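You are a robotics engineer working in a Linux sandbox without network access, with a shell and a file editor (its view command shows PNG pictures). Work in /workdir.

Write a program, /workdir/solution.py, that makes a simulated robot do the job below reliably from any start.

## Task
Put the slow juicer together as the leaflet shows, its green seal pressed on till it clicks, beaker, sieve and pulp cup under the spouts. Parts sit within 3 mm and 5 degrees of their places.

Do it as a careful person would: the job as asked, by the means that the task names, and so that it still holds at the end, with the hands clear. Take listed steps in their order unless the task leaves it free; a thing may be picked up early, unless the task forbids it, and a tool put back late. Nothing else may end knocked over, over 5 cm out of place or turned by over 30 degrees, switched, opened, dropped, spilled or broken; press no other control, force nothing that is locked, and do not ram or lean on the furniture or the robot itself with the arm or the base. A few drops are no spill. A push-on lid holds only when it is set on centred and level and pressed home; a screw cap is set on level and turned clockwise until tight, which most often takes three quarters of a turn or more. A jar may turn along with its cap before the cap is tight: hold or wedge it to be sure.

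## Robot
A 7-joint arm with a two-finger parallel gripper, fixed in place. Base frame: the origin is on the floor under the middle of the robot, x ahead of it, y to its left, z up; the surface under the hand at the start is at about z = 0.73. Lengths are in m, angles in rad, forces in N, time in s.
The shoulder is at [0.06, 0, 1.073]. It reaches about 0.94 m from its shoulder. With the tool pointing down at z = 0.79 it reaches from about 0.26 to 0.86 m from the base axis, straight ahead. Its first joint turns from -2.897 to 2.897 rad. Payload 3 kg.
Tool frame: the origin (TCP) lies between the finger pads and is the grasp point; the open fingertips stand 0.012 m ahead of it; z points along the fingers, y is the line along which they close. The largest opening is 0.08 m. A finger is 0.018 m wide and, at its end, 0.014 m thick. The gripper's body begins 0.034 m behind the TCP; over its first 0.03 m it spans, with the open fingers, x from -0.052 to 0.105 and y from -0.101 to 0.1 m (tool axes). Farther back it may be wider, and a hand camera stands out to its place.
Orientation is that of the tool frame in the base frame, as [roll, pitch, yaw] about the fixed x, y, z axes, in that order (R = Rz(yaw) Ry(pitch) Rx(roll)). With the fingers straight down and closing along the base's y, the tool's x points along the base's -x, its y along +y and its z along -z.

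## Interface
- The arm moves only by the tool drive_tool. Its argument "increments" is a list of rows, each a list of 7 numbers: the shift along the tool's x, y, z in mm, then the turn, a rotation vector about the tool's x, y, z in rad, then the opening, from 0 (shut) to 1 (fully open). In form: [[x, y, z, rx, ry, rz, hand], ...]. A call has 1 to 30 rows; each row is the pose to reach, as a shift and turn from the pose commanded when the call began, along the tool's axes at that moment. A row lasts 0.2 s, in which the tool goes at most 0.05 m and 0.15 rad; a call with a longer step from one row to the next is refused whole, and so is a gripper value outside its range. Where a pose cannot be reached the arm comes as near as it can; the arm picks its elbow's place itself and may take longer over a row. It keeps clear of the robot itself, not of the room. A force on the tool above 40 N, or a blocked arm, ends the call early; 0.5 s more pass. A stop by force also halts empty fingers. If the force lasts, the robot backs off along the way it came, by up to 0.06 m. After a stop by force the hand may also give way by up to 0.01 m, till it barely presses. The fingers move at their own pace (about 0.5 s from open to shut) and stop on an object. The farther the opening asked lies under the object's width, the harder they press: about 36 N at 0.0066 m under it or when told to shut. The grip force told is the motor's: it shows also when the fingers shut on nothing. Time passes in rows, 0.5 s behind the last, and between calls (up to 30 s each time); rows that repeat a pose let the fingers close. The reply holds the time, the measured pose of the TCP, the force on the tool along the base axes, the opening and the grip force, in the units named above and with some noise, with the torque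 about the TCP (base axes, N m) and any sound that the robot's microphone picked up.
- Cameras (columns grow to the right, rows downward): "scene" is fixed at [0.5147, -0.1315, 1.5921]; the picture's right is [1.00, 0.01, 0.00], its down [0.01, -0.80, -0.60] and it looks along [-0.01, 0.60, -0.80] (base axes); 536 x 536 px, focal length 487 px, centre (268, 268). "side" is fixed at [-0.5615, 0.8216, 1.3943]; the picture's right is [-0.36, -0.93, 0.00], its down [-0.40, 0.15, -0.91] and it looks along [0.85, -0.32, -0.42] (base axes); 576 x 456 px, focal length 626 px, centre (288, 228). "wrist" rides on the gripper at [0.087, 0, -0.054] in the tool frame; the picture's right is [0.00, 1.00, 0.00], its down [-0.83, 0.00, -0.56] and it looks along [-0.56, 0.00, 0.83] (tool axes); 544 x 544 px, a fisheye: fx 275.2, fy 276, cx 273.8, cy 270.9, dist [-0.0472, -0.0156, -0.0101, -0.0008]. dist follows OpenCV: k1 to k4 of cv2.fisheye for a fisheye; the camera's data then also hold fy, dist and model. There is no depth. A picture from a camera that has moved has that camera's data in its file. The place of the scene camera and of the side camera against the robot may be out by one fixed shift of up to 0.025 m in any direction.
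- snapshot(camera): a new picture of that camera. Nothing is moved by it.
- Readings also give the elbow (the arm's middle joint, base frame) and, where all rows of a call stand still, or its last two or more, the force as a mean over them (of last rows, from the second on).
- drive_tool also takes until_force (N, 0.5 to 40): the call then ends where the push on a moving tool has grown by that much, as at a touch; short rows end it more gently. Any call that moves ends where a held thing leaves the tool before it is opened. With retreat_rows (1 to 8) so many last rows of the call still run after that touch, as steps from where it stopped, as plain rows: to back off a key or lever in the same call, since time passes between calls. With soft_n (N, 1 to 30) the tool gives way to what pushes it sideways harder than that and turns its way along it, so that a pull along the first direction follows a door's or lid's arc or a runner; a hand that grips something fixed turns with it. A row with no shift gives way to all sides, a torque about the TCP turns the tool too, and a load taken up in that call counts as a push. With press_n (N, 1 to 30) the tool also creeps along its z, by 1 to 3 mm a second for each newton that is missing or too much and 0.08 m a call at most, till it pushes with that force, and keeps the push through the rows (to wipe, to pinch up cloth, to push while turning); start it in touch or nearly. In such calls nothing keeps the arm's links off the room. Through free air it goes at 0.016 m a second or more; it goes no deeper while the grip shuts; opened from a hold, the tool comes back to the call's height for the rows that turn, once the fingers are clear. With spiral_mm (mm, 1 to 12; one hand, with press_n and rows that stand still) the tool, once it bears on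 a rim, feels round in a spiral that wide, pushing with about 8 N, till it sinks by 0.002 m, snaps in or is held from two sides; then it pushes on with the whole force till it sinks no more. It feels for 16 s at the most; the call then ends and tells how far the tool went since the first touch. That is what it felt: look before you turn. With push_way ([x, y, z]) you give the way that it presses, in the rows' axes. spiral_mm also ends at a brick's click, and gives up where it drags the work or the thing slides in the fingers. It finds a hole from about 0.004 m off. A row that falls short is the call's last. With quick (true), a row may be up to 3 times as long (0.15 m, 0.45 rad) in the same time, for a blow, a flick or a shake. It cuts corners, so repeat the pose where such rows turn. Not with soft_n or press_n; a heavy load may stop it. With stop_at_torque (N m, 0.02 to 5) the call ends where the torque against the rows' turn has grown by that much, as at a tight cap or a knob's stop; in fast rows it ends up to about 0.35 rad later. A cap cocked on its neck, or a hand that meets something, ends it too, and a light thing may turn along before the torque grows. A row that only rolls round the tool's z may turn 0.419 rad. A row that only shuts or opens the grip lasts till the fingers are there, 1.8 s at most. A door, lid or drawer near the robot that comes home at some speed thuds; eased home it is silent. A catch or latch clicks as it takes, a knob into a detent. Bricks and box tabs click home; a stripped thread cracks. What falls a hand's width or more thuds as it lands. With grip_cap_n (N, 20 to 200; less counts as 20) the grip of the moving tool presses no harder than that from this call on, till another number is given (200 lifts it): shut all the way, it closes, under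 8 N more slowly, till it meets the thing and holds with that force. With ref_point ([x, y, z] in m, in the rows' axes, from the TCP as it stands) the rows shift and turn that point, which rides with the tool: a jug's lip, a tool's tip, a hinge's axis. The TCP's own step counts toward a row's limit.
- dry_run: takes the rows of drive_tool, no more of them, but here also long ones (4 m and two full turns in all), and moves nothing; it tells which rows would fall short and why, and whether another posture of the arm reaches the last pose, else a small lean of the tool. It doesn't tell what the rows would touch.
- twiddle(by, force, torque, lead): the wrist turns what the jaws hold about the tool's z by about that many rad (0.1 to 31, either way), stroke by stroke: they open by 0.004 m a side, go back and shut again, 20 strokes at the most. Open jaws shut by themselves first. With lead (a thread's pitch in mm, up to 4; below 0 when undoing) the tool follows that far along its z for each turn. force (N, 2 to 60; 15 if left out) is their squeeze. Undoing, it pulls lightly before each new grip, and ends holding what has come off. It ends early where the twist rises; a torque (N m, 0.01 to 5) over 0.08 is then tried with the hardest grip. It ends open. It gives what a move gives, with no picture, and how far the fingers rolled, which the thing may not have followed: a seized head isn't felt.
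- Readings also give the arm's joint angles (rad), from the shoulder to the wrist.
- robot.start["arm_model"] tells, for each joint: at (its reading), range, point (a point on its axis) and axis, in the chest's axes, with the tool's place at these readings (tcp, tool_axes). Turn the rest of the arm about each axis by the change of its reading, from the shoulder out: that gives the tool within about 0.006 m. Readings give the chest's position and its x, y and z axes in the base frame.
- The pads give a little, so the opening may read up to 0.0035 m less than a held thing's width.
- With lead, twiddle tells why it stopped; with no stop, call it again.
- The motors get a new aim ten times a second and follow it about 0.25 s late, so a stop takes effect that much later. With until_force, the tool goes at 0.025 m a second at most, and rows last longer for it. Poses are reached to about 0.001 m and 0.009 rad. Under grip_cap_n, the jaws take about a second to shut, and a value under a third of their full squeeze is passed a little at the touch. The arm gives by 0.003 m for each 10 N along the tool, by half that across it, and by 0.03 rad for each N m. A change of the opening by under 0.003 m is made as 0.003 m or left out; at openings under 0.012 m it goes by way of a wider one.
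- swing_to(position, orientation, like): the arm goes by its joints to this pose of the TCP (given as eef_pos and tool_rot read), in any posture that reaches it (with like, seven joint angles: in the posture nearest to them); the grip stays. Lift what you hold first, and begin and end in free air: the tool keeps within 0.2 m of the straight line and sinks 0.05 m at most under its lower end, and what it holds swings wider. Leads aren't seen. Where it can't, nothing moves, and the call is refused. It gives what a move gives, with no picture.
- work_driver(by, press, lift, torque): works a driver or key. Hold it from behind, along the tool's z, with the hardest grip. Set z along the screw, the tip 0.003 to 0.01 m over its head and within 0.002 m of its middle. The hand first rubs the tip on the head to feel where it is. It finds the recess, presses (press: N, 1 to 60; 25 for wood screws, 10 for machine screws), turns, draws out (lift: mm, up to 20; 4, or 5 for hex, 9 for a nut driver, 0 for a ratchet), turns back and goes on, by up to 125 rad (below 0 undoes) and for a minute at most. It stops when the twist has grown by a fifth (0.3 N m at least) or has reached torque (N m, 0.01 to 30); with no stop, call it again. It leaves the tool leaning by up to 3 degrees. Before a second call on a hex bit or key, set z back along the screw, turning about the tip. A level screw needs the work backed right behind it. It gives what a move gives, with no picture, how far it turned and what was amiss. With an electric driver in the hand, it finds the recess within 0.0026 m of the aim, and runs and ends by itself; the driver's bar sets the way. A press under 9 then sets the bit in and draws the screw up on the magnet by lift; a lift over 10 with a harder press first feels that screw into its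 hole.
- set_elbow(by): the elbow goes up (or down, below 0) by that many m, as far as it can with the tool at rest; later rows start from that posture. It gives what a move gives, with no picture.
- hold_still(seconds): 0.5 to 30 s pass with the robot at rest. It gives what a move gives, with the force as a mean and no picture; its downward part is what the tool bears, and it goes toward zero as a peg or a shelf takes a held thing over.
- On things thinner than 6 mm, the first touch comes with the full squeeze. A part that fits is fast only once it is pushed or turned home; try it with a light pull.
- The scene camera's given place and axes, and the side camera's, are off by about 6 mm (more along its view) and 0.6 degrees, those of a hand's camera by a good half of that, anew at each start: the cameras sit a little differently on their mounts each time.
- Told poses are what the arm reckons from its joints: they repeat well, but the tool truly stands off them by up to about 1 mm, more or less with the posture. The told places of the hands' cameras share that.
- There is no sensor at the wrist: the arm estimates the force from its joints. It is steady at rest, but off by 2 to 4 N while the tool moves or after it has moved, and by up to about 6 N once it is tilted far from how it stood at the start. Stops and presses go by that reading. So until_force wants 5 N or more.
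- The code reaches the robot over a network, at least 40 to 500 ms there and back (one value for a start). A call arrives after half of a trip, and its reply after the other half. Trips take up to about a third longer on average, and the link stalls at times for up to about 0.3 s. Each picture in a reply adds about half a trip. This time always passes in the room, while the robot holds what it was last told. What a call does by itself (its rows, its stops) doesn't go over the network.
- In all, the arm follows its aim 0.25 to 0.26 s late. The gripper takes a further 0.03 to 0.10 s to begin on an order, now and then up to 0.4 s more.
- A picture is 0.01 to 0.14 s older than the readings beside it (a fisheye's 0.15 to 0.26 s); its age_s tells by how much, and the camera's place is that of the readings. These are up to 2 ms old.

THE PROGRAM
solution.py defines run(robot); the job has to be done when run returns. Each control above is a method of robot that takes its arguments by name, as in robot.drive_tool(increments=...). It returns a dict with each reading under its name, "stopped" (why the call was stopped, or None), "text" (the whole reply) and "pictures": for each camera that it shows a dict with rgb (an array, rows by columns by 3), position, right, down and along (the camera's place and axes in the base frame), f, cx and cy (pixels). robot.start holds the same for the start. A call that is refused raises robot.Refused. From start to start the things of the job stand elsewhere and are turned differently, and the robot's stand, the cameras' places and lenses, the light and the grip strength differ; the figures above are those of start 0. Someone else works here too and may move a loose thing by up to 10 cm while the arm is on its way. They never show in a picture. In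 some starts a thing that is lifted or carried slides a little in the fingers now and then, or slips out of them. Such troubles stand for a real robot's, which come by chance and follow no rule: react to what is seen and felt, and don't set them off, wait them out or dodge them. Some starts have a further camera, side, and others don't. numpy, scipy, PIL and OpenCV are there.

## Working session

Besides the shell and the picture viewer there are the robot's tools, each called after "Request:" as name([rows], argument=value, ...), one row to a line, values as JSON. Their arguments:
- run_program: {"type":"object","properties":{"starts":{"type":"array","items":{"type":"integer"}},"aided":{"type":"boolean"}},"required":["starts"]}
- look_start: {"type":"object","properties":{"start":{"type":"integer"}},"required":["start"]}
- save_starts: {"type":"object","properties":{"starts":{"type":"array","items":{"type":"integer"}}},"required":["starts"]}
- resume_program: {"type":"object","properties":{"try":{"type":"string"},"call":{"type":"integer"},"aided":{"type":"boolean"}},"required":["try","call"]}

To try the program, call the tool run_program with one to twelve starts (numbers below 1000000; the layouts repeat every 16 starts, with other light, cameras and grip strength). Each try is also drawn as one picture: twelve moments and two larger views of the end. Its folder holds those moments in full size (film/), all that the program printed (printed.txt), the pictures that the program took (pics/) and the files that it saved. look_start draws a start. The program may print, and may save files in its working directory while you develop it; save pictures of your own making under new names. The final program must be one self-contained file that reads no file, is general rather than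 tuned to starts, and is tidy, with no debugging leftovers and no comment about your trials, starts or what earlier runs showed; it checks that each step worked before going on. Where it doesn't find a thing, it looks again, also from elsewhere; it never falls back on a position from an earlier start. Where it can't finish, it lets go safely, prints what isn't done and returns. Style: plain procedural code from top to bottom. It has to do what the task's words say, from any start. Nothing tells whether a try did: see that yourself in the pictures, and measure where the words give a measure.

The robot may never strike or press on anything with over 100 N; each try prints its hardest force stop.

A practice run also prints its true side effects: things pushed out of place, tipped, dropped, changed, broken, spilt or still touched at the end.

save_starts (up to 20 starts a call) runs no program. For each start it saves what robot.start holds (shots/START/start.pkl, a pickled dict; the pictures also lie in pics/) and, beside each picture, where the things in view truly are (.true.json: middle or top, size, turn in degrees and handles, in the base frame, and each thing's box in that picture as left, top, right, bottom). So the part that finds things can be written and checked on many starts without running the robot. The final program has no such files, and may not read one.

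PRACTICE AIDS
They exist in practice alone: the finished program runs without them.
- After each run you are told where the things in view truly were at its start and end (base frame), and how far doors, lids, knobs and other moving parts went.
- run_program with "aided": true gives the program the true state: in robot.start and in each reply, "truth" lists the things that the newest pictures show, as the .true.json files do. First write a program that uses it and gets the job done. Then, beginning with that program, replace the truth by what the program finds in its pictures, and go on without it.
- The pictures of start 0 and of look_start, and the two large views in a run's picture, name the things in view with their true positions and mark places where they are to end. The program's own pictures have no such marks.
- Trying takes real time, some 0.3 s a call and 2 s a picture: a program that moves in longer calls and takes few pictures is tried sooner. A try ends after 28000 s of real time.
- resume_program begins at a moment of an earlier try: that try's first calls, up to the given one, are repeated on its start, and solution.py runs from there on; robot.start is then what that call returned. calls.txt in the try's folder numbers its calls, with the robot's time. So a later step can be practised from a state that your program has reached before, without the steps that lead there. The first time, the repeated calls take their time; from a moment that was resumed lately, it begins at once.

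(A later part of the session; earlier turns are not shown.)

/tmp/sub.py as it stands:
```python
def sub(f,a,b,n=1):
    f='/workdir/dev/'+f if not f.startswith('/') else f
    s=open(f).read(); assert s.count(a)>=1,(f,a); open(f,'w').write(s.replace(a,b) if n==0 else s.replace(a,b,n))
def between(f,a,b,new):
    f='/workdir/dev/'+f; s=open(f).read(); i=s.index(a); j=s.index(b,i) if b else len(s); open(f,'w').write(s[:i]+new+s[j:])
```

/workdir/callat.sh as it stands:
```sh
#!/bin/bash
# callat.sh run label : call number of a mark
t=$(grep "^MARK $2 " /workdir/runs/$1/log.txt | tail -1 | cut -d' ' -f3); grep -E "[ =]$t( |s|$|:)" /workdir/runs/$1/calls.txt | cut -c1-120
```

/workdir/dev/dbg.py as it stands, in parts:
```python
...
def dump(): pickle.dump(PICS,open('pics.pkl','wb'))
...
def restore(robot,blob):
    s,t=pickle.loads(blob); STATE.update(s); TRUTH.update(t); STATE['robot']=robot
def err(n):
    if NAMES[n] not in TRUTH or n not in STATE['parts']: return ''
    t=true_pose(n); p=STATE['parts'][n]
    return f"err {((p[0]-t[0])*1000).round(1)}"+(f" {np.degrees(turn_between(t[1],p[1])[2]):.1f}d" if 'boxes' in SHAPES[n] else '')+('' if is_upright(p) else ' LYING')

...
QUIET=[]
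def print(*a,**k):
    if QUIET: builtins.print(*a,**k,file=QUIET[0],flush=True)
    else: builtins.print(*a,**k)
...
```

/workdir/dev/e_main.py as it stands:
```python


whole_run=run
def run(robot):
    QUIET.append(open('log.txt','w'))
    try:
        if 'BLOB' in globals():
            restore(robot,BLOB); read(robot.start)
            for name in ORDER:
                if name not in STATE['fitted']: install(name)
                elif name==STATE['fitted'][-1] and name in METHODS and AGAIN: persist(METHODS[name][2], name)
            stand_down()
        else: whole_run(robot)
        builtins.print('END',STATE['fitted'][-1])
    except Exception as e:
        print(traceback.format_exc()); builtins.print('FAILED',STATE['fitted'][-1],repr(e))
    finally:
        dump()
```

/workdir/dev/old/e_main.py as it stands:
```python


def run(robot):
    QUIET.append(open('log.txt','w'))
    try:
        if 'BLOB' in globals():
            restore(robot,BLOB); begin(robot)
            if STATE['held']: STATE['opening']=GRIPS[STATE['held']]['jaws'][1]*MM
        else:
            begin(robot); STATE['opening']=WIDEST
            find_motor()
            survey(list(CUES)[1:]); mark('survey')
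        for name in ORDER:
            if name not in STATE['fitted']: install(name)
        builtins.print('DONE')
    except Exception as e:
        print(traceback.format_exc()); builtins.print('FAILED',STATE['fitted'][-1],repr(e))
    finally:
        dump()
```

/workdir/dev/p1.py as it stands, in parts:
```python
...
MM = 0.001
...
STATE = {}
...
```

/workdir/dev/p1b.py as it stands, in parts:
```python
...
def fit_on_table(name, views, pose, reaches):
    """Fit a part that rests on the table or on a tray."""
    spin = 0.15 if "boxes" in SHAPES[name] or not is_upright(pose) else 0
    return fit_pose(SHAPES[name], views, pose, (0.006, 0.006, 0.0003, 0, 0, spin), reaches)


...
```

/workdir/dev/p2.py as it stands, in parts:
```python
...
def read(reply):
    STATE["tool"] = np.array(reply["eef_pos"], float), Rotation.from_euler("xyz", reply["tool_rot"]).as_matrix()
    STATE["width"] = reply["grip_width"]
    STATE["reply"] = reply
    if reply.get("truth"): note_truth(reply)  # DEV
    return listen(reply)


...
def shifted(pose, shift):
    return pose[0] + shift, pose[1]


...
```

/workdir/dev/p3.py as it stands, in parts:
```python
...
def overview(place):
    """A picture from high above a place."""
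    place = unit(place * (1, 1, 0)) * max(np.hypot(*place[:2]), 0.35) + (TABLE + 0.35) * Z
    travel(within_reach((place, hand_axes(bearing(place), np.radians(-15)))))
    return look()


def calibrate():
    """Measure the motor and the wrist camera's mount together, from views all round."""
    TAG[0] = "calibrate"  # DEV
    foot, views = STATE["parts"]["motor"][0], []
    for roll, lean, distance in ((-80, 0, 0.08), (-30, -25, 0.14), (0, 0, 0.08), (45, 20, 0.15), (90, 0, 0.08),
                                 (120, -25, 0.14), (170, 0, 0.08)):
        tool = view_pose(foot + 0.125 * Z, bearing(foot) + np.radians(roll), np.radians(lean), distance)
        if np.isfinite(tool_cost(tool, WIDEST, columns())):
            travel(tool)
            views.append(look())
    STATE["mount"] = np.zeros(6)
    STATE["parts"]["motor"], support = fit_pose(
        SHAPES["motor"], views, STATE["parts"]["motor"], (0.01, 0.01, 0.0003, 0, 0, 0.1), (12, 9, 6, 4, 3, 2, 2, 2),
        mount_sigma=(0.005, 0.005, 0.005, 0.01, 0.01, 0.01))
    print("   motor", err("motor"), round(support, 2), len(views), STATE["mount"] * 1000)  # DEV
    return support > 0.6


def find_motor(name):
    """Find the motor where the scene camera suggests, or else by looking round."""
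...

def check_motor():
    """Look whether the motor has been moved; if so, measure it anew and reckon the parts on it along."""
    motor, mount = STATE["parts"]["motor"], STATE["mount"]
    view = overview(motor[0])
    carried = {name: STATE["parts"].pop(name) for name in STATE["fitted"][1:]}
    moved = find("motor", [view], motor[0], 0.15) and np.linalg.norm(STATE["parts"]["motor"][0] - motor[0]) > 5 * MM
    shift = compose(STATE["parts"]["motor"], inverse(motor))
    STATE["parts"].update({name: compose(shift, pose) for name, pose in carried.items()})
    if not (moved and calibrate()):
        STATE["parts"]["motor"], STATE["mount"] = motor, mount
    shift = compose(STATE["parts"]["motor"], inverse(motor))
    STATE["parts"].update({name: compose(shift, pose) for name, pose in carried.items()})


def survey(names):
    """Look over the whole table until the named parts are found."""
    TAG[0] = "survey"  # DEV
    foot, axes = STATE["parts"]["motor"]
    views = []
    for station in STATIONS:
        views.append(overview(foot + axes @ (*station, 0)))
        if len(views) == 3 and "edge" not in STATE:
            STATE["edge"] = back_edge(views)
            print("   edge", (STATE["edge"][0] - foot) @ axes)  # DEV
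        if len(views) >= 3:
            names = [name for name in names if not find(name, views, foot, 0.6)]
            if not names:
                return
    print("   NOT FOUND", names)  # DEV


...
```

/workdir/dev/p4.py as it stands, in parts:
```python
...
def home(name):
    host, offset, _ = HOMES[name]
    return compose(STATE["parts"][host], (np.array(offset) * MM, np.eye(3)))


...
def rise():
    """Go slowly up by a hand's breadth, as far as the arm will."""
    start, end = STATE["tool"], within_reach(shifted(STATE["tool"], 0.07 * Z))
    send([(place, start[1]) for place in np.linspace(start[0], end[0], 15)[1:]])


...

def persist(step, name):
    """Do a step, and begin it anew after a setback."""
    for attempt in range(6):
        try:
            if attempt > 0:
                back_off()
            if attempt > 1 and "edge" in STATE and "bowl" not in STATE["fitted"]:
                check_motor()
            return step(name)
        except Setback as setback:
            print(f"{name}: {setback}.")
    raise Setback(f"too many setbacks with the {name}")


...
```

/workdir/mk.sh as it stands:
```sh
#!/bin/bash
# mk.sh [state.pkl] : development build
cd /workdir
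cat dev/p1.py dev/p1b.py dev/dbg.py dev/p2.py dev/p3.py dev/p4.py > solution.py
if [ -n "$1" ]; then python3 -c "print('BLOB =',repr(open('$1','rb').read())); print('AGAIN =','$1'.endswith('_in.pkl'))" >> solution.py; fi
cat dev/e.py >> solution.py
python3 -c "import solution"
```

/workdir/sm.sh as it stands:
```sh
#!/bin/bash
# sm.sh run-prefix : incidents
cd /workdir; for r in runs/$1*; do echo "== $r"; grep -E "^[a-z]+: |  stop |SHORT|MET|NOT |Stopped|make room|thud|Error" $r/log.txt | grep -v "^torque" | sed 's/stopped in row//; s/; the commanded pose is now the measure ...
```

```bash
cd /workdir; cat > /tmp/ed8.py <<'P'
exec(open('/tmp/sub.py').read())
between('p3.py','def check_motor():','def survey(names):','')
sub('p4.py','def persist(step, name):','''def check_motor():
    """Look whether the motor still stands where it did; if not, find it anew, with the parts on its seats."""
    motor, carried = STATE["parts"]["motor"], STATE["fitted"][1:]
    pose, support = fit_on_table("motor", [overview(motor[0])], motor, (4, 3, 2, 2))
    print("   check motor", ((pose[0] - motor[0]) * 1000).round(1), round(support, 2))  # DEV
    if support > 0.3 and np.linalg.norm(pose[0] - motor[0]) < 3 * MM:
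        return
    STATE["parts"] = {name: pose for name, pose in STATE["parts"].items() if name not in carried}
    try:
        find_motor("motor")
    finally:
        for name in carried:
            STATE["parts"][name] = home(name)


def persist(step, name):''')
P
python3 /tmp/ed8.py; cat > dev/e.py <<'P'


def run(robot):
    QUIET.append(open('log.txt','w'))
    try:
        restore(robot,BLOB); read(robot.start)
        rise()
        for d in ((0,0),(4,0),(-50,30),(60,-20)):
            print('SHIFT',d)
            for n in STATE['fitted']: STATE['parts'][n]=shifted(STATE['parts'][n],np.r_[d,0]*MM)
            try: check_motor()
            except Setback as s: print('SETBACK',s)
            print([(n,err(n)) for n in STATE['fitted']])
    except Exception as e:
        print(traceback.format_exc()); builtins.print('FAILED',STATE['fitted'][-1],repr(e))
    finally:
        dump()
P
./mk.sh runs/070_start211/state_sieve.pkl; ./callat.sh 070_start211 sieve
```

```text
240 457.9 s drive_tool
```

Request:
resume_program(try="070_start211", call=240, aided=true)

```text
start 211: the program ran to its end; ended at 813 s after 233 calls; force stops 0; side effects: none; picture: runs/071_start211/film.png
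truly, at the start (base frame, m): juicer motor middle [0.534, 0.392, 0.812], turned -45.0 degrees; juicer bowl middle [0.253, 0.521, 0.774], turned -45.0 degrees; wiper frame middle [0.313, 0.641, 0.762], turned -45.0 degrees; juicer strainer middle [0.429, 0.576, 0.765], turned -45.0 degrees; auger middle [0.716, 0.073, 0.771], turned 7.0 degrees; chute lid middle [0.606, 0.159, 0.781], turned -45.0 degrees; fruit pusher middle [0.849, 0.212, 0.773], turned -45.0 degrees; spout stopper middle [0.378, 0.477, 0.745], turned -45.0 degrees; juice beaker middle [0.674, 0.26, 0.775], turned -45.0 degrees; pulp cup middle [0.771, 0.178, 0.775], turned 133.0 degrees; froth sieve middle [0.796, 0.303, 0.747], turned -170.0 degrees; green seal middle [0.531, 0.685, 0.734], turned 176.0 degrees; left draining tray middle [0.33, 0.568, 0.736], turned -45.0 degrees
truly, at the end (base frame, m): juicer motor middle [0.534, 0.392, 0.812], turned -45.0 degrees; juicer bowl middle [0.253, 0.521, 0.774], turned -45.0 degrees; wiper frame middle [0.313, 0.641, 0.762], turned -45.0 degrees; juicer strainer middle [0.429, 0.576, 0.765], turned -45.0 degrees; auger middle [0.716, 0.073, 0.771], turned 7.0 degrees; chute lid middle [0.606, 0.159, 0.781], turned -45.0 degrees; fruit pusher middle [0.849, 0.212, 0.773], turned -45.0 degrees; spout stopper middle [0.378, 0.477, 0.745], turned -45.0 degrees; juice beaker middle [0.444, 0.419, 0.779], turned -90.0 degrees; pulp cup middle [0.561, 0.302, 0.779], turned 164.0 degrees; froth sieve middle [0.445, 0.419, 0.817], turned -135.0 degrees; green seal middle [0.531, 0.685, 0.734], turned 176.0 degrees
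```

```bash
cd /workdir; cut -c1-260 runs/071*/log.txt
```

```text
SHIFT (0, 0)
   check motor [ 0.3  1.2 -0.1] 0.48
[('motor', 'err [-1.2 -1.7 -0.4] 0.3d'), ('beaker', 'err [-0.4 -1.3 -0.4]'), ('cup', 'err [-0.3 -0.9 -0.4]'), ('sieve', 'err [-0.9 -1.4 -0.4]')]
SHIFT (4, 0)
   check motor [-2.5  1.  -0.1] 0.51
[('motor', 'err [ 2.8 -1.7 -0.4] 0.3d'), ('beaker', 'err [ 3.6 -1.3 -0.4]'), ('cup', 'err [ 3.7 -0.9 -0.4]'), ('sieve', 'err [ 3.1 -1.4 -0.4]')]
SHIFT (-50, 30)
   check motor [ 1.  -0.8 -0. ] 0.2
   motor err [-1.2 -1.7 -0.3] -0.1d 0.52 7 [  1.6882   0.6389  -0.9865 -11.1044   1.0442   3.7016]
   motor err [-1.4 -1.6 -0.3] -0.1d 0.52 7 [  1.3406   0.6804  -0.8656 -11.3643   2.8248   5.0576]
   motor err [-1.2 -1.5 -0.3] 0.0d 0.52 7 [  0.9219   0.6171  -0.8995 -11.6378   4.9834   2.4602]
SETBACK it was not found
[('motor', 'err [-1.2 -1.5 -0.3] 0.0d'), ('beaker', 'err [-0.6 -1.  -0.3]'), ('cup', 'err [-0.6 -0.9 -0.3]'), ('sieve', 'err [-1.6 -1.  -0.3]')]
SHIFT (60, -20)
   check motor [ 0.7 -0.4  0. ] 0.15
   motor err [-1.3 -1.6 -0.3] -0.1d 0.52 7 [  1.5236   0.933   -0.768  -10.2615   2.2377   4.2106]
   motor err [-1.3 -1.6 -0.2] -0.2d 0.52 7 [  1.4027   0.7575  -0.9932 -11.319    2.2281   4.6946]
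   motor err [-1.3 -1.6 -0.3] -0.0d 0.52 7 [  1.1991   0.7156  -0.9074 -10.959    3.7353   3.0459]
SETBACK it was not found
[('motor', 'err [-1.3 -1.6 -0.3] -0.0d'), ('beaker', 'err [-0.7 -1.  -0.3]'), ('cup', 'err [-0.8 -1.  -0.3]'), ('sieve', 'err [-1.7 -1.  -0.3]')]
```

```bash
cd /workdir; cat > /tmp/ed9.py <<'P'
exec(open('/tmp/sub.py').read())
sub('p3.py','''    """Measure the motor and the wrist camera's mount together, from views all round."""''','''    """Measure the motor from views all round and, while nothing stands on it, the wrist camera's mount too."""''')
sub('p3.py','''    foot, views = STATE["parts"]["motor"][0], []
''','''    foot, views, bare = STATE["parts"]["motor"][0], [], STATE["fitted"] == ["motor"]
''')
sub('p3.py','''    STATE["mount"] = np.zeros(6)
''','''    if bare:
        STATE["mount"] = np.zeros(6)
''')
sub('p3.py','''mount_sigma=(0.005, 0.005, 0.005, 0.01, 0.01, 0.01))''','''mount_sigma=(0.005, 0.005, 0.005, 0.01, 0.01, 0.01) if bare else None)''')
sub('p3.py','''    return support > 0.6
''','''    return support > (0.6 if bare else 0.4)
''')
sub('p4.py','np.linalg.norm(pose[0] - motor[0]) < 3 * MM:','np.linalg.norm(pose[0] - motor[0]) < 2 * MM:')
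P
python3 /tmp/ed9.py; ./mk.sh runs/070_start211/state_sieve.pkl
```

```text
(no output)
```

Request:
resume_program(try="070_start211", call=240, aided=true)

```text
start 211: the program ran to its end; ended at 626 s after 118 calls; force stops 0; side effects: none; picture: runs/072_start211/film.png
truly, at the start (base frame, m): juicer motor middle [0.534, 0.392, 0.812], turned -45.0 degrees; juicer bowl middle [0.253, 0.521, 0.774], turned -45.0 degrees; wiper frame middle [0.313, 0.641, 0.762], turned -45.0 degrees; juicer strainer middle [0.429, 0.576, 0.765], turned -45.0 degrees; auger middle [0.716, 0.073, 0.771], turned 7.0 degrees; chute lid middle [0.606, 0.159, 0.781], turned -45.0 degrees; fruit pusher middle [0.849, 0.212, 0.773], turned -45.0 degrees; spout stopper middle [0.378, 0.477, 0.745], turned -45.0 degrees; juice beaker middle [0.674, 0.26, 0.775], turned -45.0 degrees; pulp cup middle [0.771, 0.178, 0.775], turned 133.0 degrees; froth sieve middle [0.796, 0.303, 0.747], turned -170.0 degrees; green seal middle [0.531, 0.685, 0.734], turned 176.0 degrees; left draining tray middle [0.33, 0.568, 0.736], turned -45.0 degrees
truly, at the end (base frame, m): juicer motor middle [0.534, 0.392, 0.812], turned -45.0 degrees; juicer bowl middle [0.253, 0.521, 0.774], turned -45.0 degrees; wiper frame middle [0.313, 0.641, 0.762], turned -45.0 degrees; juicer strainer middle [0.429, 0.576, 0.765], turned -45.0 degrees; auger middle [0.716, 0.073, 0.771], turned 7.0 degrees; chute lid middle [0.606, 0.159, 0.781], turned -45.0 degrees; fruit pusher middle [0.849, 0.212, 0.773], turned -45.0 degrees; spout stopper middle [0.378, 0.477, 0.745], turned -45.0 degrees; juice beaker middle [0.444, 0.419, 0.779], turned -90.0 degrees; pulp cup middle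 [0.561, 0.302, 0.779], turned 164.0 degrees; froth sieve middle [0.445, 0.419, 0.817], turned -135.0 degrees; green seal middle [0.531, 0.685, 0.734], turned 176.0 degrees; right draining tray middle [0.709, 0.189, 0.736], turned -45.0 degrees; left draining tray middle [0.33, 0.568, 0.736], turned -45.0 degrees; juicer leaflet middle [0.874, 0.684, 1.033], turned -44.0 degrees
```

```bash
cd /workdir; cut -c1-260 runs/072*/log.txt
```

```text
SHIFT (0, 0)
   check motor [-0.3  0.1 -0. ] 0.47
[('motor', 'err [-1.2 -1.7 -0.4] 0.3d'), ('beaker', 'err [-0.4 -1.3 -0.4]'), ('cup', 'err [-0.3 -0.9 -0.4]'), ('sieve', 'err [-0.9 -1.4 -0.4]')]
SHIFT (4, 0)
   check motor [-2.7  1.2 -0.1] 0.47
   motor err [-1.2 -1.7 -0.3] 0.2d 0.52 7 [ 1.0573  1.3536 -0.6168 -7.6112  4.5104  0.1185]
[('motor', 'err [-1.2 -1.7 -0.3] 0.2d'), ('beaker', 'err [-0.7 -1.5 -0.3]'), ('cup', 'err [-0.3 -1.  -0.3]'), ('sieve', 'err [-1.7 -1.5 -0.3]')]
SHIFT (-50, 30)
   check motor [-0.3  1.3  0. ] 0.19
   motor err [-1.2 -1.7 -0.3] 0.1d 0.51 7 [ 1.0573  1.3536 -0.6168 -7.6112  4.5104  0.1185]
[('motor', 'err [-1.2 -1.7 -0.3] 0.1d'), ('beaker', 'err [-0.6 -1.4 -0.3]'), ('cup', 'err [-0.4 -1.1 -0.3]'), ('sieve', 'err [-1.6 -1.4 -0.3]')]
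SHIFT (60, -20)
   check motor [ 2.5 -0.4  0. ] 0.21
   motor err [-1.2 -1.6 -0.4] 0.2d 0.52 7 [ 1.0573  1.3536 -0.6168 -7.6112  4.5104  0.1185]
[('motor', 'err [-1.2 -1.6 -0.4] 0.2d'), ('beaker', 'err [-0.6 -1.3 -0.4]'), ('cup', 'err [-0.3 -0.9 -0.4]'), ('sieve', 'err [-1.6 -1.3 -0.4]')]
```

```bash
cd /workdir; cp dev/e_main.py dev/e.py; ./mk.sh
```

```text
(no output)
```

Request:
run_program(starts=[212,213,214,215,216,217,218,219,220,224,226,227], aided=true)

```text
start 212: the program ran to its end; ended at 905 s after 475 calls; force stops 0; side effects: none; picture: runs/073_start212/film.png
truly, at the start (base frame, m): juicer motor middle [0.498, 0.427, 0.812], turned -45.0 degrees; juicer bowl middle [0.217, 0.556, 0.774], turned -45.0 degrees; wiper frame middle [0.278, 0.677, 0.762], turned -45.0 degrees; juicer strainer middle [0.393, 0.611, 0.765], turned -45.0 degrees; auger middle [0.651, 0.091, 0.771], turned -45.0 degrees; chute lid middle [0.57, 0.194, 0.781], turned -45.0 degrees; fruit pusher middle [0.813, 0.247, 0.773], turned -45.0 degrees; spout stopper middle [0.252, 0.428, 0.745], turned -93.0 degrees; juice beaker middle [0.639, 0.295, 0.775], turned -45.0 degrees; pulp cup middle [0.703, 0.161, 0.775], turned -140.0 degrees; froth sieve middle [0.742, 0.328, 0.747], turned -45.0 degrees; green seal middle [0.438, 0.783, 0.734], turned -138.0 degrees; right draining tray middle [0.674, 0.224, 0.736], turned -45.0 degrees
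truly, at the end (base frame, m): juicer motor middle [0.498, 0.428, 0.812], turned -45.0 degrees; juicer bowl middle [0.51, 0.439, 0.892], turned -46.0 degrees; wiper frame middle [0.507, 0.437, 0.89], turned -41.0 degrees; juicer strainer middle [0.507, 0.437, 0.893], turned -41.0 degrees; auger middle [0.507, 0.437, 0.9], turned -10.0 degrees; chute lid middle [0.511, 0.44, 0.968], turned -45.0 degrees; fruit pusher middle [0.495, 0.425, 0.989], turned -41.0 degrees; spout stopper middle [0.428, 0.453, 0.89], turned -127.0 degrees; juice beaker middle [0.409, 0.454, 0.779], turned -79.0 degrees; pulp cup middle [0.525, 0.337, 0.779], turned -94.0 degrees; froth sieve middle [0.408, 0.454, 0.817], turned -40.0 degrees; green seal middle [0.507, 0.437, 0.867], turned 139.0 degrees
truly, parts that move: coffee mill drawer slides from 0 (shut) to 70 (open) mm: -0 at the start, -0 to -0 on the way, -0 at the end
END pusher

start 213: the program ran to its end; ended at 982 s after 489 calls; force stops 0; side effects: none; picture: runs/073_start213/film.png
truly, at the start (base frame, m): juicer motor middle [0.392, 0.392, 0.812], turned -45.0 degrees; juicer bowl middle [0.111, 0.521, 0.774], turned -45.0 degrees; wiper frame middle [0.172, 0.641, 0.762], turned -45.0 degrees; juicer strainer middle [0.287, 0.576, 0.765], turned -45.0 degrees; auger middle [0.545, 0.056, 0.771], turned -45.0 degrees; chute lid middle [0.464, 0.159, 0.781], turned -45.0 degrees; fruit pusher middle [0.718, 0.22, 0.773], turned 9.0 degrees; spout stopper middle [0.237, 0.477, 0.745], turned -45.0 degrees; juice beaker middle [0.532, 0.26, 0.775], turned -45.0 degrees; pulp cup middle [0.611, 0.144, 0.775], turned -145.0 degrees; froth sieve middle [0.636, 0.293, 0.747], turned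 -45.0 degrees; green seal middle [0.377, 0.678, 0.734], turned 168.0 degrees; right draining tray middle [0.568, 0.189, 0.736], turned -45.0 degrees
truly, at the end (base frame, m): juicer motor middle [0.392, 0.392, 0.812], turned -45.0 degrees; juicer bowl middle [0.406, 0.404, 0.892], turned -45.0 degrees; wiper frame middle [0.403, 0.402, 0.89], turned -40.0 degrees; juicer strainer middle [0.403, 0.402, 0.893], turned -40.0 degrees; auger middle [0.402, 0.402, 0.9], turned -7.0 degrees; chute lid middle [0.407, 0.405, 0.968], turned -45.0 degrees; fruit pusher middle [0.392, 0.39, 0.989], turned 12.0 degrees; spout stopper middle [0.323, 0.416, 0.89], turned -77.0 degrees; juice beaker middle [0.303, 0.42, 0.779], turned -111.0 degrees; pulp cup middle [0.419, 0.303, 0.779], turned -100.0 degrees; froth sieve middle [0.304, 0.42, 0.817], turned -116.0 degrees; green seal middle [0.402, 0.402, 0.867], turned -11.0 degrees
truly, parts that move: coffee mill drawer slides from 0 (shut) to 70 (open) mm: -0 at the start, -0 to -0 on the way, -0 at the end
END pusher

start 214: the program ran to its end; ended at 927 s after 467 calls; force stops 0; side effects: none; picture: runs/073_start214/film.png
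truly, at the start (base frame, m): juicer motor middle [0.427, 0.357, 0.812], turned -45.0 degrees; juicer bowl middle [0.147, 0.486, 0.774], turned -45.0 degrees; wiper frame middle [0.207, 0.606, 0.762], turned -45.0 degrees; juicer strainer middle [0.322, 0.54, 0.765], turned -45.0 degrees; auger middle [0.554, 0.025, 0.771], turned 39.0 degrees; chute lid middle [0.5, 0.123, 0.781], turned -45.0 degrees; fruit pusher middle [0.742, 0.177, 0.773], turned -45.0 degrees; spout stopper middle [0.272, 0.442, 0.745], turned -45.0 degrees; juice beaker middle [0.568, 0.224, 0.775], turned -45.0 degrees; pulp cup middle [0.674, 0.114, 0.775], turned 172.0 degrees; froth sieve middle [0.672, 0.257, 0.747], turned -45.0 degrees; green seal middle [0.438, 0.619, 0.734], turned 44.0 degrees; left draining tray middle [0.224, 0.532, 0.736], turned -45.0 degrees
truly, at the end (base frame, m): juicer motor middle [0.428, 0.357, 0.812], turned -45.0 degrees; juicer bowl middle [0.44, 0.369, 0.892], turned -45.0 degrees; wiper frame middle [0.437, 0.366, 0.89], turned -50.0 degrees; juicer strainer middle [0.437, 0.366, 0.893], turned -49.0 degrees; auger middle [0.437, 0.366, 0.9], turned 2.0 degrees; chute lid middle [0.441, 0.37, 0.968], turned -45.0 degrees; fruit pusher middle [0.426, 0.355, 0.989], turned -50.0 degrees; spout stopper middle [0.358, 0.38, 0.89], turned -79.0 degrees; juice beaker middle [0.339, 0.384, 0.779], turned -90.0 degrees; pulp cup middle [0.455, 0.267, 0.779], turned -153.0 degrees; froth sieve middle [0.339, 0.384, 0.817], turned -30.0 degrees; green seal middle [0.437, 0.366, 0.867], turned -113.0 degrees
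truly, parts that move: coffee mill drawer slides from 0 (shut) to 70 (open) mm: -0 at the start, -0 to -0 on the way, -0 at the end; coffee mill crank turns from 0 (shut) to 360 (open) degrees: -0 at the start, -0 to -0 on the way, -0 at the end
END pusher

start 215: the program ran to its end; ended at 1108 s after 537 calls; force stops 0; side effects: none; picture: runs/073_start215/film.png
truly, at the start (base frame, m): juicer motor middle [0.534, 0.392, 0.812], turned -45.0 degrees; juicer bowl middle [0.253, 0.521, 0.774], turned -45.0 degrees; wiper frame middle [0.313, 0.641, 0.762], turned -45.0 degrees; juicer strainer middle [0.429, 0.576, 0.765], turned -45.0 degrees; auger middle [0.687, 0.056, 0.771], turned -45.0 degrees; chute lid middle [0.606, 0.159, 0.781], turned -45.0 degrees; fruit pusher middle [0.849, 0.212, 0.773], turned -45.0 degrees; spout stopper middle [0.287, 0.351, 0.741], turned 94.0 degrees; juice beaker middle [0.674, 0.26, 0.775], turned -45.0 degrees; pulp cup middle [0.745, 0.175, 0.775], turned -45.0 degrees; froth sieve middle [0.778, 0.293, 0.747], turned -45.0 degrees; green seal middle [0.56, 0.715, 0.734], turned -4.0 degrees; left draining tray middle [0.33, 0.568, 0.736], turned -45.0 degrees
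truly, at the end (base frame, m): juicer motor middle [0.534, 0.392, 0.812], turned -45.0 degrees; juicer bowl middle [0.546, 0.405, 0.892], turned -46.0 degrees; wiper frame middle [0.543, 0.403, 0.89], turned -41.0 degrees; juicer strainer middle [0.544, 0.403, 0.893], turned -41.0 degrees; auger middle [0.543, 0.402, 0.9], turned -6.0 degrees; chute lid middle [0.547, 0.407, 0.968], turned -46.0 degrees; fruit pusher middle [0.531, 0.392, 0.989], turned -22.0 degrees; spout stopper middle [0.464, 0.418, 0.891], turned 59.0 degrees; juice beaker middle [0.445, 0.42, 0.779], turned -80.0 degrees; pulp cup middle [0.56, 0.303, 0.779], turned 0.0 degrees; froth sieve middle [0.445, 0.42, 0.817], turned -40.0 degrees; green seal middle [0.543, 0.402, 0.867], turned -73.0 degrees
truly, parts that move: coffee mill drawer slides from 0 (shut) to 70 (open) mm: -0 at the start, -0 to -0 on the way, -0 at the end; coffee mill crank turns from 0 (shut) to 360 (open) degrees: -0 at the start, -0 to -0 on the way, -0 at the end
END pusher

start 216: the program ran to its end; ended at 983 s after 503 calls; force stops 0; side effects: none; picture: runs/073_start216/film.png
truly, at the start (base frame, m): juicer motor middle [0.534, 0.392, 0.812], turned -45.0 degrees; juicer bowl middle [0.253, 0.521, 0.774], turned -45.0 degrees; wiper frame middle [0.313, 0.641, 0.762], turned -45.0 degrees; juicer strainer middle [0.429, 0.576, 0.765], turned -45.0 degrees; auger middle [0.687, 0.056, 0.771], turned -45.0 degrees; chute lid middle [0.606, 0.159, 0.781], turned -45.0 degrees; fruit pusher middle [0.849, 0.212, 0.773], turned -45.0 degrees; spout stopper middle [0.322, 0.333, 0.741], turned 51.0 degrees; juice beaker middle [0.674, 0.26, 0.775], turned -45.0 degrees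; pulp cup middle [0.752, 0.117, 0.775], turned 24.0 degrees; froth sieve middle [0.778, 0.293, 0.747], turned -45.0 degrees; green seal middle [0.39, 0.727, 0.738], turned -9.0 degrees
truly, at the end (base frame, m): juicer motor middle [0.534, 0.392, 0.812], turned -45.0 degrees; juicer bowl middle [0.547, 0.404, 0.892], turned -45.0 degrees; wiper frame middle [0.545, 0.401, 0.89], turned -51.0 degrees; juicer strainer middle [0.544, 0.402, 0.893], turned -50.0 degrees; auger middle [0.543, 0.402, 0.9], turned -3.0 degrees; chute lid middle [0.548, 0.406, 0.968], turned -44.0 degrees; fruit pusher middle [0.532, 0.391, 0.989], turned -18.0 degrees; spout stopper middle [0.465, 0.415, 0.89], turned -3.0 degrees; juice beaker middle [0.443, 0.42, 0.779], turned -90.0 degrees; pulp cup middle [0.561, 0.302, 0.779], turned 59.0 degrees; froth sieve middle [0.444, 0.42, 0.817], turned -30.0 degrees; green seal middle [0.544, 0.401, 0.867], turned 151.0 degrees
END pusher

start 217: the program ran to its end; ended at 992 s after 513 calls; force stops 0; side effects: none; picture: runs/073_start217/film.png
truly, at the start (base frame, m): juicer motor middle [0.569, 0.286, 0.812], turned -45.0 degrees; juicer bowl middle [0.288, 0.415, 0.774], turned -45.0 degrees; wiper frame middle [0.349, 0.535, 0.762], turned -45.0 degrees; juicer strainer middle [0.464, 0.47, 0.765], turned -45.0 degrees; auger middle [0.718, -0.07, 0.771], turned 5.0 degrees; chute lid middle [0.641, 0.053, 0.781], turned -45.0 degrees; fruit pusher middle [0.884, 0.106, 0.773], turned -45.0 degrees; spout stopper middle [0.324, 0.3, 0.745], turned -76.0 degrees; juice beaker middle [0.709, 0.153, 0.775], turned -45.0 degrees; pulp cup middle [0.78, 0.069, 0.775], turned -45.0 degrees; froth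 sieve middle [0.813, 0.187, 0.747], turned -45.0 degrees; green seal middle [0.435, 0.612, 0.738], turned -152.0 degrees
truly, at the end (base frame, m): juicer motor middle [0.555, 0.259, 0.812], turned -45.0 degrees; juicer bowl middle [0.568, 0.271, 0.892], turned -46.0 degrees; wiper frame middle [0.565, 0.269, 0.89], turned -50.0 degrees; juicer strainer middle [0.565, 0.269, 0.893], turned -51.0 degrees; auger middle [0.565, 0.269, 0.9], turned 9.0 degrees; chute lid middle [0.57, 0.272, 0.968], turned -45.0 degrees; fruit pusher middle [0.555, 0.257, 0.989], turned -40.0 degrees; spout stopper middle [0.486, 0.284, 0.891], turned -111.0 degrees; juice beaker middle [0.466, 0.285, 0.779], turned -80.0 degrees; pulp cup middle [0.583, 0.169, 0.779], turned -10.0 degrees; froth sieve middle [0.466, 0.285, 0.817], turned -39.0 degrees; green seal middle [0.565, 0.269, 0.867], turned -168.0 degrees
truly, parts that move: coffee mill drawer slides from 0 (shut) to 70 (open) mm: -0 at the start, -0 to -0 on the way, -0 at the end
END pusher

start 218: the program ran to its end; ended at 1019 s after 464 calls; force stops 0; side effects: none; picture: runs/073_start218/film.png
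truly, at the start (base frame, m): juicer motor middle [0.498, 0.357, 0.812], turned -45.0 degrees; juicer bowl middle [0.217, 0.486, 0.774], turned -45.0 degrees; wiper frame middle [0.278, 0.606, 0.762], turned -45.0 degrees; juicer strainer middle [0.393, 0.54, 0.765], turned -45.0 degrees; auger middle [0.654, 0.002, 0.771], turned -26.0 degrees; chute lid middle [0.57, 0.123, 0.781], turned -45.0 degrees; fruit pusher middle [0.813, 0.177, 0.773], turned -45.0 degrees; spout stopper middle [0.343, 0.442, 0.745], turned -45.0 degrees; juice beaker middle [0.639, 0.224, 0.775], turned -45.0 degrees; pulp cup middle [0.709, 0.139, 0.775], turned -45.0 degrees; froth sieve middle [0.742, 0.257, 0.747], turned -45.0 degrees; green seal middle [0.313, 0.696, 0.738], turned 62.0 degrees; left draining tray middle [0.295, 0.532, 0.736], turned -45.0 degrees
truly, at the end (base frame, m): juicer motor middle [0.498, 0.357, 0.812], turned -45.0 degrees; juicer bowl middle [0.51, 0.368, 0.892], turned -45.0 degrees; wiper frame middle [0.507, 0.366, 0.89], turned -39.0 degrees; juicer strainer middle [0.507, 0.366, 0.893], turned -40.0 degrees; auger middle [0.507, 0.366, 0.9], turned -27.0 degrees; chute lid middle [0.511, 0.37, 0.968], turned -45.0 degrees; fruit pusher middle [0.495, 0.354, 0.989], turned -41.0 degrees; spout stopper middle [0.428, 0.381, 0.89], turned -76.0 degrees; juice beaker middle [0.407, 0.385, 0.779], turned -80.0 degrees; pulp cup middle [0.524, 0.266, 0.779], turned -1.0 degrees; froth sieve middle [0.408, 0.386, 0.817], turned -30.0 degrees; green seal middle [0.507, 0.366, 0.867], turned -42.0 degrees
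truly, parts that move: pepper mill crank turns from 0 (shut) to 360 (open) degrees: 0 at the start, 0 to 0 on the way, 0 at the end; coffee mill drawer slides from 0 (shut) to 70 (open) mm: -0 at the start, -0 to -0 on the way, -0 at the end
END pusher

start 219: the program ran to its end; ended at 594 s after 276 calls; force stops 0; side effects: none; picture: runs/073_start219/film.png
truly, at the start (base frame, m): juicer motor middle [0.534, 0.463, 0.812], turned -45.0 degrees; juicer bowl middle [0.253, 0.592, 0.774], turned -45.0 degrees; wiper frame middle [0.313, 0.712, 0.762], turned -45.0 degrees; juicer strainer middle [0.429, 0.646, 0.765], turned -45.0 degrees; auger middle [0.687, 0.127, 0.771], turned -45.0 degrees; chute lid middle [0.606, 0.229, 0.781], turned -45.0 degrees; fruit pusher middle [0.825, 0.228, 0.773], turned -132.0 degrees; spout stopper middle [0.378, 0.548, 0.745], turned -45.0 degrees; juice beaker middle [0.674, 0.33, 0.775], turned -45.0 degrees; pulp cup middle [0.745, 0.245, 0.775], turned -45.0 degrees; froth sieve middle [0.778, 0.363, 0.747], turned -45.0 degrees; green seal middle [0.55, 0.727, 0.734], turned -11.0 degrees; left draining tray middle [0.33, 0.639, 0.736], turned -45.0 degrees
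truly, at the end (base frame, m): juicer motor middle [0.534, 0.463, 0.812], turned -45.0 degrees; juicer bowl middle [0.545, 0.475, 0.892], turned -45.0 degrees; wiper frame middle [0.313, 0.712, 0.762], turned -45.0 degrees; juicer strainer middle [0.746, 0.244, 0.765], turned -45.0 degrees; auger middle [0.687, 0.127, 0.771], turned -45.0 degrees; chute lid middle [0.606, 0.229, 0.781], turned -45.0 degrees; fruit pusher middle [0.825, 0.228, 0.773], turned -132.0 degrees; spout stopper middle [0.463, 0.487, 0.89], turned -80.0 degrees; juice beaker middle [0.445, 0.491, 0.779], turned -80.0 degrees; pulp cup middle [0.561, 0.373, 0.779], turned 0.0 degrees; froth sieve middle [0.445, 0.492, 0.817], turned -30.0 degrees; green seal middle [0.608, 0.678, 0.734], turned -13.0 degrees
truly, parts that move: coffee mill drawer slides from 0 (shut) to 70 (open) mm: -0 at the start, -0 to -0 on the way, -0 at the end
END stopper

start 220: the program ran to its end; ended at 1087 s after 547 calls; force stops 0; side effects: none; picture: runs/073_start220/film.png
truly, at the start (base frame, m): juicer motor middle [0.534, 0.321, 0.812], turned -45.0 degrees; juicer bowl middle [0.253, 0.45, 0.774], turned -45.0 degrees; wiper frame middle [0.313, 0.571, 0.762], turned -45.0 degrees; juicer strainer middle [0.429, 0.505, 0.765], turned -45.0 degrees; auger middle [0.687, -0.015, 0.771], turned -45.0 degrees; chute lid middle [0.606, 0.088, 0.781], turned -45.0 degrees; fruit pusher middle [0.849, 0.115, 0.773], turned 31.0 degrees; spout stopper middle [0.378, 0.407, 0.745], turned -45.0 degrees; juice beaker middle [0.674, 0.189, 0.775], turned -45.0 degrees; pulp cup middle [0.745, 0.104, 0.775], turned -45.0 degrees; froth sieve middle [0.778, 0.222, 0.747],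 turned -45.0 degrees; green seal middle [0.59, 0.612, 0.734], turned -143.0 degrees; right draining tray middle [0.709, 0.118, 0.736], turned -45.0 degrees
truly, at the end (base frame, m): juicer motor middle [0.49, 0.292, 0.812], turned -44.0 degrees; juicer bowl middle [0.503, 0.304, 0.892], turned -43.0 degrees; wiper frame middle [0.5, 0.302, 0.89], turned -48.0 degrees; juicer strainer middle [0.501, 0.301, 0.893], turned -48.0 degrees; auger middle [0.5, 0.302, 0.9], turned -80.0 degrees; chute lid middle [0.503, 0.306, 0.968], turned -44.0 degrees; fruit pusher middle [0.489, 0.29, 0.989], turned 32.0 degrees; spout stopper middle [0.421, 0.313, 0.891], turned 12.0 degrees; juice beaker middle [0.401, 0.317, 0.779], turned -94.0 degrees; pulp cup middle [0.52, 0.203, 0.779], turned -12.0 degrees; froth sieve middle [0.401, 0.316, 0.817], turned -108.0 degrees; green seal middle [0.5, 0.302, 0.867], turned -161.0 degrees
truly, parts that move: coffee mill drawer slides from 0 (shut) to 70 (open) mm: -0 at the start, -0 to -0 on the way, -0 at the end
END pusher

start 224: the program ran to its end; ended at 607 s after 309 calls; force stops 1, the hardest at 211 N; side effects: sj plug on the floor; picture: runs/073_start224/film.png
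truly, at the start (base frame, m): juicer motor middle [0.463, 0.392, 0.812], turned -45.0 degrees; juicer bowl middle [0.182, 0.521, 0.774], turned -45.0 degrees; wiper frame middle [0.243, 0.641, 0.762], turned -45.0 degrees; juicer strainer middle [0.358, 0.576, 0.765], turned -45.0 degrees; auger middle [0.617, 0.08, 0.771], turned -28.0 degrees; chute lid middle [0.535, 0.159, 0.781], turned -45.0 degrees; fruit pusher middle [0.778, 0.212, 0.773], turned -45.0 degrees; spout stopper middle [0.17, 0.372, 0.739], turned -41.0 degrees; juice beaker middle [0.603, 0.26, 0.775], turned -45.0 degrees; pulp cup middle [0.674, 0.175, 0.775], turned -45.0 degrees; froth sieve middle [0.738, 0.286, 0.747], turned -118.0 degrees; green seal middle [0.559, 0.64, 0.734], turned -107.0 degrees; right draining tray middle [0.639, 0.189, 0.736], turned -45.0 degrees
truly, at the end (base frame, m): juicer motor middle [0.463, 0.392, 0.812], turned -45.0 degrees; juicer bowl middle [0.476, 0.405, 0.892], turned -45.0 degrees; wiper frame middle [0.243, 0.641, 0.762], turned -45.0 degrees; juicer strainer middle [0.358, 0.576, 0.765], turned -45.0 degrees; auger middle [0.617, 0.08, 0.771], turned -28.0 degrees; chute lid middle [0.535, 0.159, 0.781], turned -45.0 degrees; fruit pusher middle [0.778, 0.212, 0.773], turned -45.0 degrees; spout stopper middle [0.454, 0.22, 0.009], turned 145.0 degrees; juice beaker middle [0.373, 0.42, 0.779], turned -90.0 degrees; pulp cup middle [0.489, 0.302, 0.779], turned -10.0 degrees; froth sieve middle [0.374, 0.42, 0.817], turned -23.0 degrees; green seal middle [0.559, 0.64, 0.734], turned -107.0 degrees; left draining tray middle [0.26, 0.568, 0.736], turned -45.0 degrees; coffee mill middle [0.615, 0.926, 0.982], turned 45.0 degrees; coffee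 mill drawer middle [0.634, 0.907, 0.944], slid to -0.0 (shut 0.0, open 0.07)
truly, parts that move: coffee mill drawer slides from 0 (shut) to 70 (open) mm: -0 at the start, -0 to -0 on the way, -0 at the end
END bowl

start 226: the program ran to its end; ended at 990 s after 501 calls; force stops 0; side effects: none; picture: runs/073_start226/film.png
truly, at the start (base frame, m): juicer motor middle [0.392, 0.392, 0.812], turned -45.0 degrees; juicer bowl middle [0.111, 0.521, 0.774], turned -45.0 degrees; wiper frame middle [0.172, 0.641, 0.762], turned -45.0 degrees; juicer strainer middle [0.287, 0.576, 0.765], turned -45.0 degrees; auger middle [0.542, 0.048, 0.771], turned -46.0 degrees; chute lid middle [0.464, 0.153, 0.781], turned -46.0 degrees; fruit pusher middle [0.708, 0.2, 0.773], turned -46.0 degrees; spout stopper middle [0.157, 0.343, 0.741], turned -155.0 degrees; juice beaker middle [0.535, 0.252, 0.775], turned -46.0 degrees; pulp cup middle [0.631, 0.122, 0.775], turned 169.0 degrees; froth sieve middle [0.64, 0.283, 0.747], turned -46.0 degrees; green seal middle [0.342, 0.755, 0.734], turned 103.0 degrees; left draining tray middle [0.189, 0.568, 0.736], turned -45.0 degrees
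truly, at the end (base frame, m): juicer motor middle [0.392, 0.392, 0.812], turned -45.0 degrees; juicer bowl middle [0.405, 0.404, 0.892], turned -44.0 degrees; wiper frame middle [0.401, 0.401, 0.89], turned -39.0 degrees; juicer strainer middle [0.402, 0.401, 0.893], turned -39.0 degrees; auger middle [0.401, 0.401, 0.9], turned -6.0 degrees; chute lid middle [0.404, 0.405, 0.968], turned -44.0 degrees; fruit pusher middle [0.388, 0.389, 0.989], turned -40.0 degrees; spout stopper middle [0.322, 0.414, 0.891], turned 142.0 degrees; juice beaker middle [0.302, 0.42, 0.779], turned -82.0 degrees; pulp cup middle [0.42, 0.302, 0.779], turned -146.0 degrees; froth sieve middle [0.303, 0.42, 0.817], turned -112.0 degrees; green seal middle [0.402, 0.401, 0.867], turned 103.0 degrees
truly, parts that move: coffee mill crank turns from 0 (shut) to 360 (open) degrees: -0 at the start, -0 to -0 on the way, -0 at the end; coffee mill drawer slides from 0 (shut) to 70 (open) mm: -0 at the start, -0 to -0 on the way, -0 at the end; pepper mill crank turns from 0 (shut) to 360 (open) degrees: 0 at the start, 0 to 0 on the way, 0 at the end
END pusher

start 227: the program ran to its end; ended at 982 s after 515 calls; force stops 0; side effects: none; picture: runs/073_start227/film.png
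truly, at the start (base frame, m): juicer motor middle [0.534, 0.392, 0.812], turned -45.0 degrees; juicer bowl middle [0.253, 0.521, 0.774], turned -45.0 degrees; wiper frame middle [0.313, 0.641, 0.762], turned -45.0 degrees; juicer strainer middle [0.429, 0.576, 0.765], turned -45.0 degrees; auger middle [0.716, 0.073, 0.771], turned 7.0 degrees; chute lid middle [0.606, 0.159, 0.781], turned -45.0 degrees; fruit pusher middle [0.849, 0.212, 0.773], turned -45.0 degrees; spout stopper middle [0.378, 0.477, 0.745], turned -45.0 degrees; juice beaker middle [0.674, 0.26, 0.775], turned -45.0 degrees; pulp cup middle [0.771, 0.178, 0.775], turned 133.0 degrees; froth sieve middle [0.796, 0.303, 0.747], turned -170.0 degrees; green seal middle [0.531, 0.685, 0.734], turned 176.0 degrees; left draining tray middle [0.33, 0.568, 0.736], turned -45.0 degrees
truly, at the end (base frame, m): juicer motor middle [0.597, 0.459, 0.812], turned -40.0 degrees; juicer bowl middle [0.609, 0.473, 0.892], turned -41.0 degrees; wiper frame middle [0.606, 0.47, 0.89], turned -46.0 degrees; juicer strainer middle [0.606, 0.471, 0.893], turned -86.0 degrees; auger middle [0.606, 0.47, 0.9], turned 4.0 degrees; chute lid middle [0.61, 0.475, 0.968], turned -41.0 degrees; fruit pusher middle [0.596, 0.459, 0.989], turned -15.0 degrees; spout stopper middle [0.526, 0.479, 0.891], turned -77.0 degrees; juice beaker middle [0.506, 0.478, 0.779], turned -85.0 degrees; pulp cup middle [0.633, 0.373, 0.779], turned 173.0 degrees; froth sieve middle [0.507, 0.479, 0.817], turned -120.0 degrees; green seal middle [0.606, 0.47, 0.867], turned -16.0 degrees; juicer leaflet middle [0.874, 0.684, 1.033], turned -44.0 degrees
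truly, parts that move: coffee mill drawer slides from 0 (shut) to 70 (open) mm: -0 at the start, -0 to -0 on the way, -0 at the end
END pusher
```

```bash
cd /workdir; ./sm.sh 073
```

```text
== runs/073_start212
== runs/073_start213
heard thud 241.8
stop 241.8 5: the held thing left the tool [0.6378, 0.2922, 0.9306] [-0.8, -0.3, -0.1]
sieve: it slipped from the fingers.
== runs/073_start214
== runs/073_start215
SHORT [0.4597 0.4201 0.9564] [0.4632 0.4181 0.9644] time: 507.8
== runs/073_start216
NOT HELD t 854.7 p [0.6155, 0.1451, 0.82] F [0.1, 0.2, -0.2] w 0.0 25.3
lid: it is not between the fingers.
== runs/073_start217
motor: it was not found.
SHORT [0.4802 0.2839 0.9583] [0.4835 0.2848 0.9656] time: 486.9
== runs/073_start218
make room frame 6.561589196484979 0.2741159010454146
== runs/073_start219
make room strainer inf 8.063662336167226
seal: it is no longer where it was.
5 seal: there is no room for the hand.
Stopped: too many setbacks with the seal. Not done: seal, frame, strainer, auger, lid, pusher.
== runs/073_start220
stop 223.4 3: the held thing left the tool [0.7446, 0.1025, 0.95] [-0.2, 1.6, -1.2]
cup: it slipped from the fingers.
make room strainer inf 1.7667373912954225
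stop 625.0 3: the held thing left the tool [0.2493, 0.4449, 0.7491] [1.0, 1.1, -0.2]
== runs/073_start224
stop 385.9 2: the held thing left the tool [0.166, 0.3684, 0.7613] [0.2, 0.9, 1.3]
NOT HELD t 385.9 p [0.166, 0.3684, 0.7613] F [0.2, 0.9, 1.3] w 0.0 21.1
stopper: it is not between the fingers.
stop 431.5 1: the force on the tool passed its limit at 211 N (the readings are from after the stop) [0.167, 0.3745, 0.7602] [-0.
NOT HELD t 431.5 p [0.167, 0.3745, 0.7602] F [-0.5, -0.9, 5.2] w 0.0 21.4
stopper: it is not between the fingers.
heard thud, thud 434.2
4 stopper: it is no longer where it was.
Stopped: too many setbacks with the stopper. Not done: stopper, seal, frame, strainer, auger, lid, pusher.
== runs/073_start226
== runs/073_start227
motor: it was not found.
SHORT [0.5191 0.4759 0.9566] [0.522 0.4762 0.9647] time: 446.1
```

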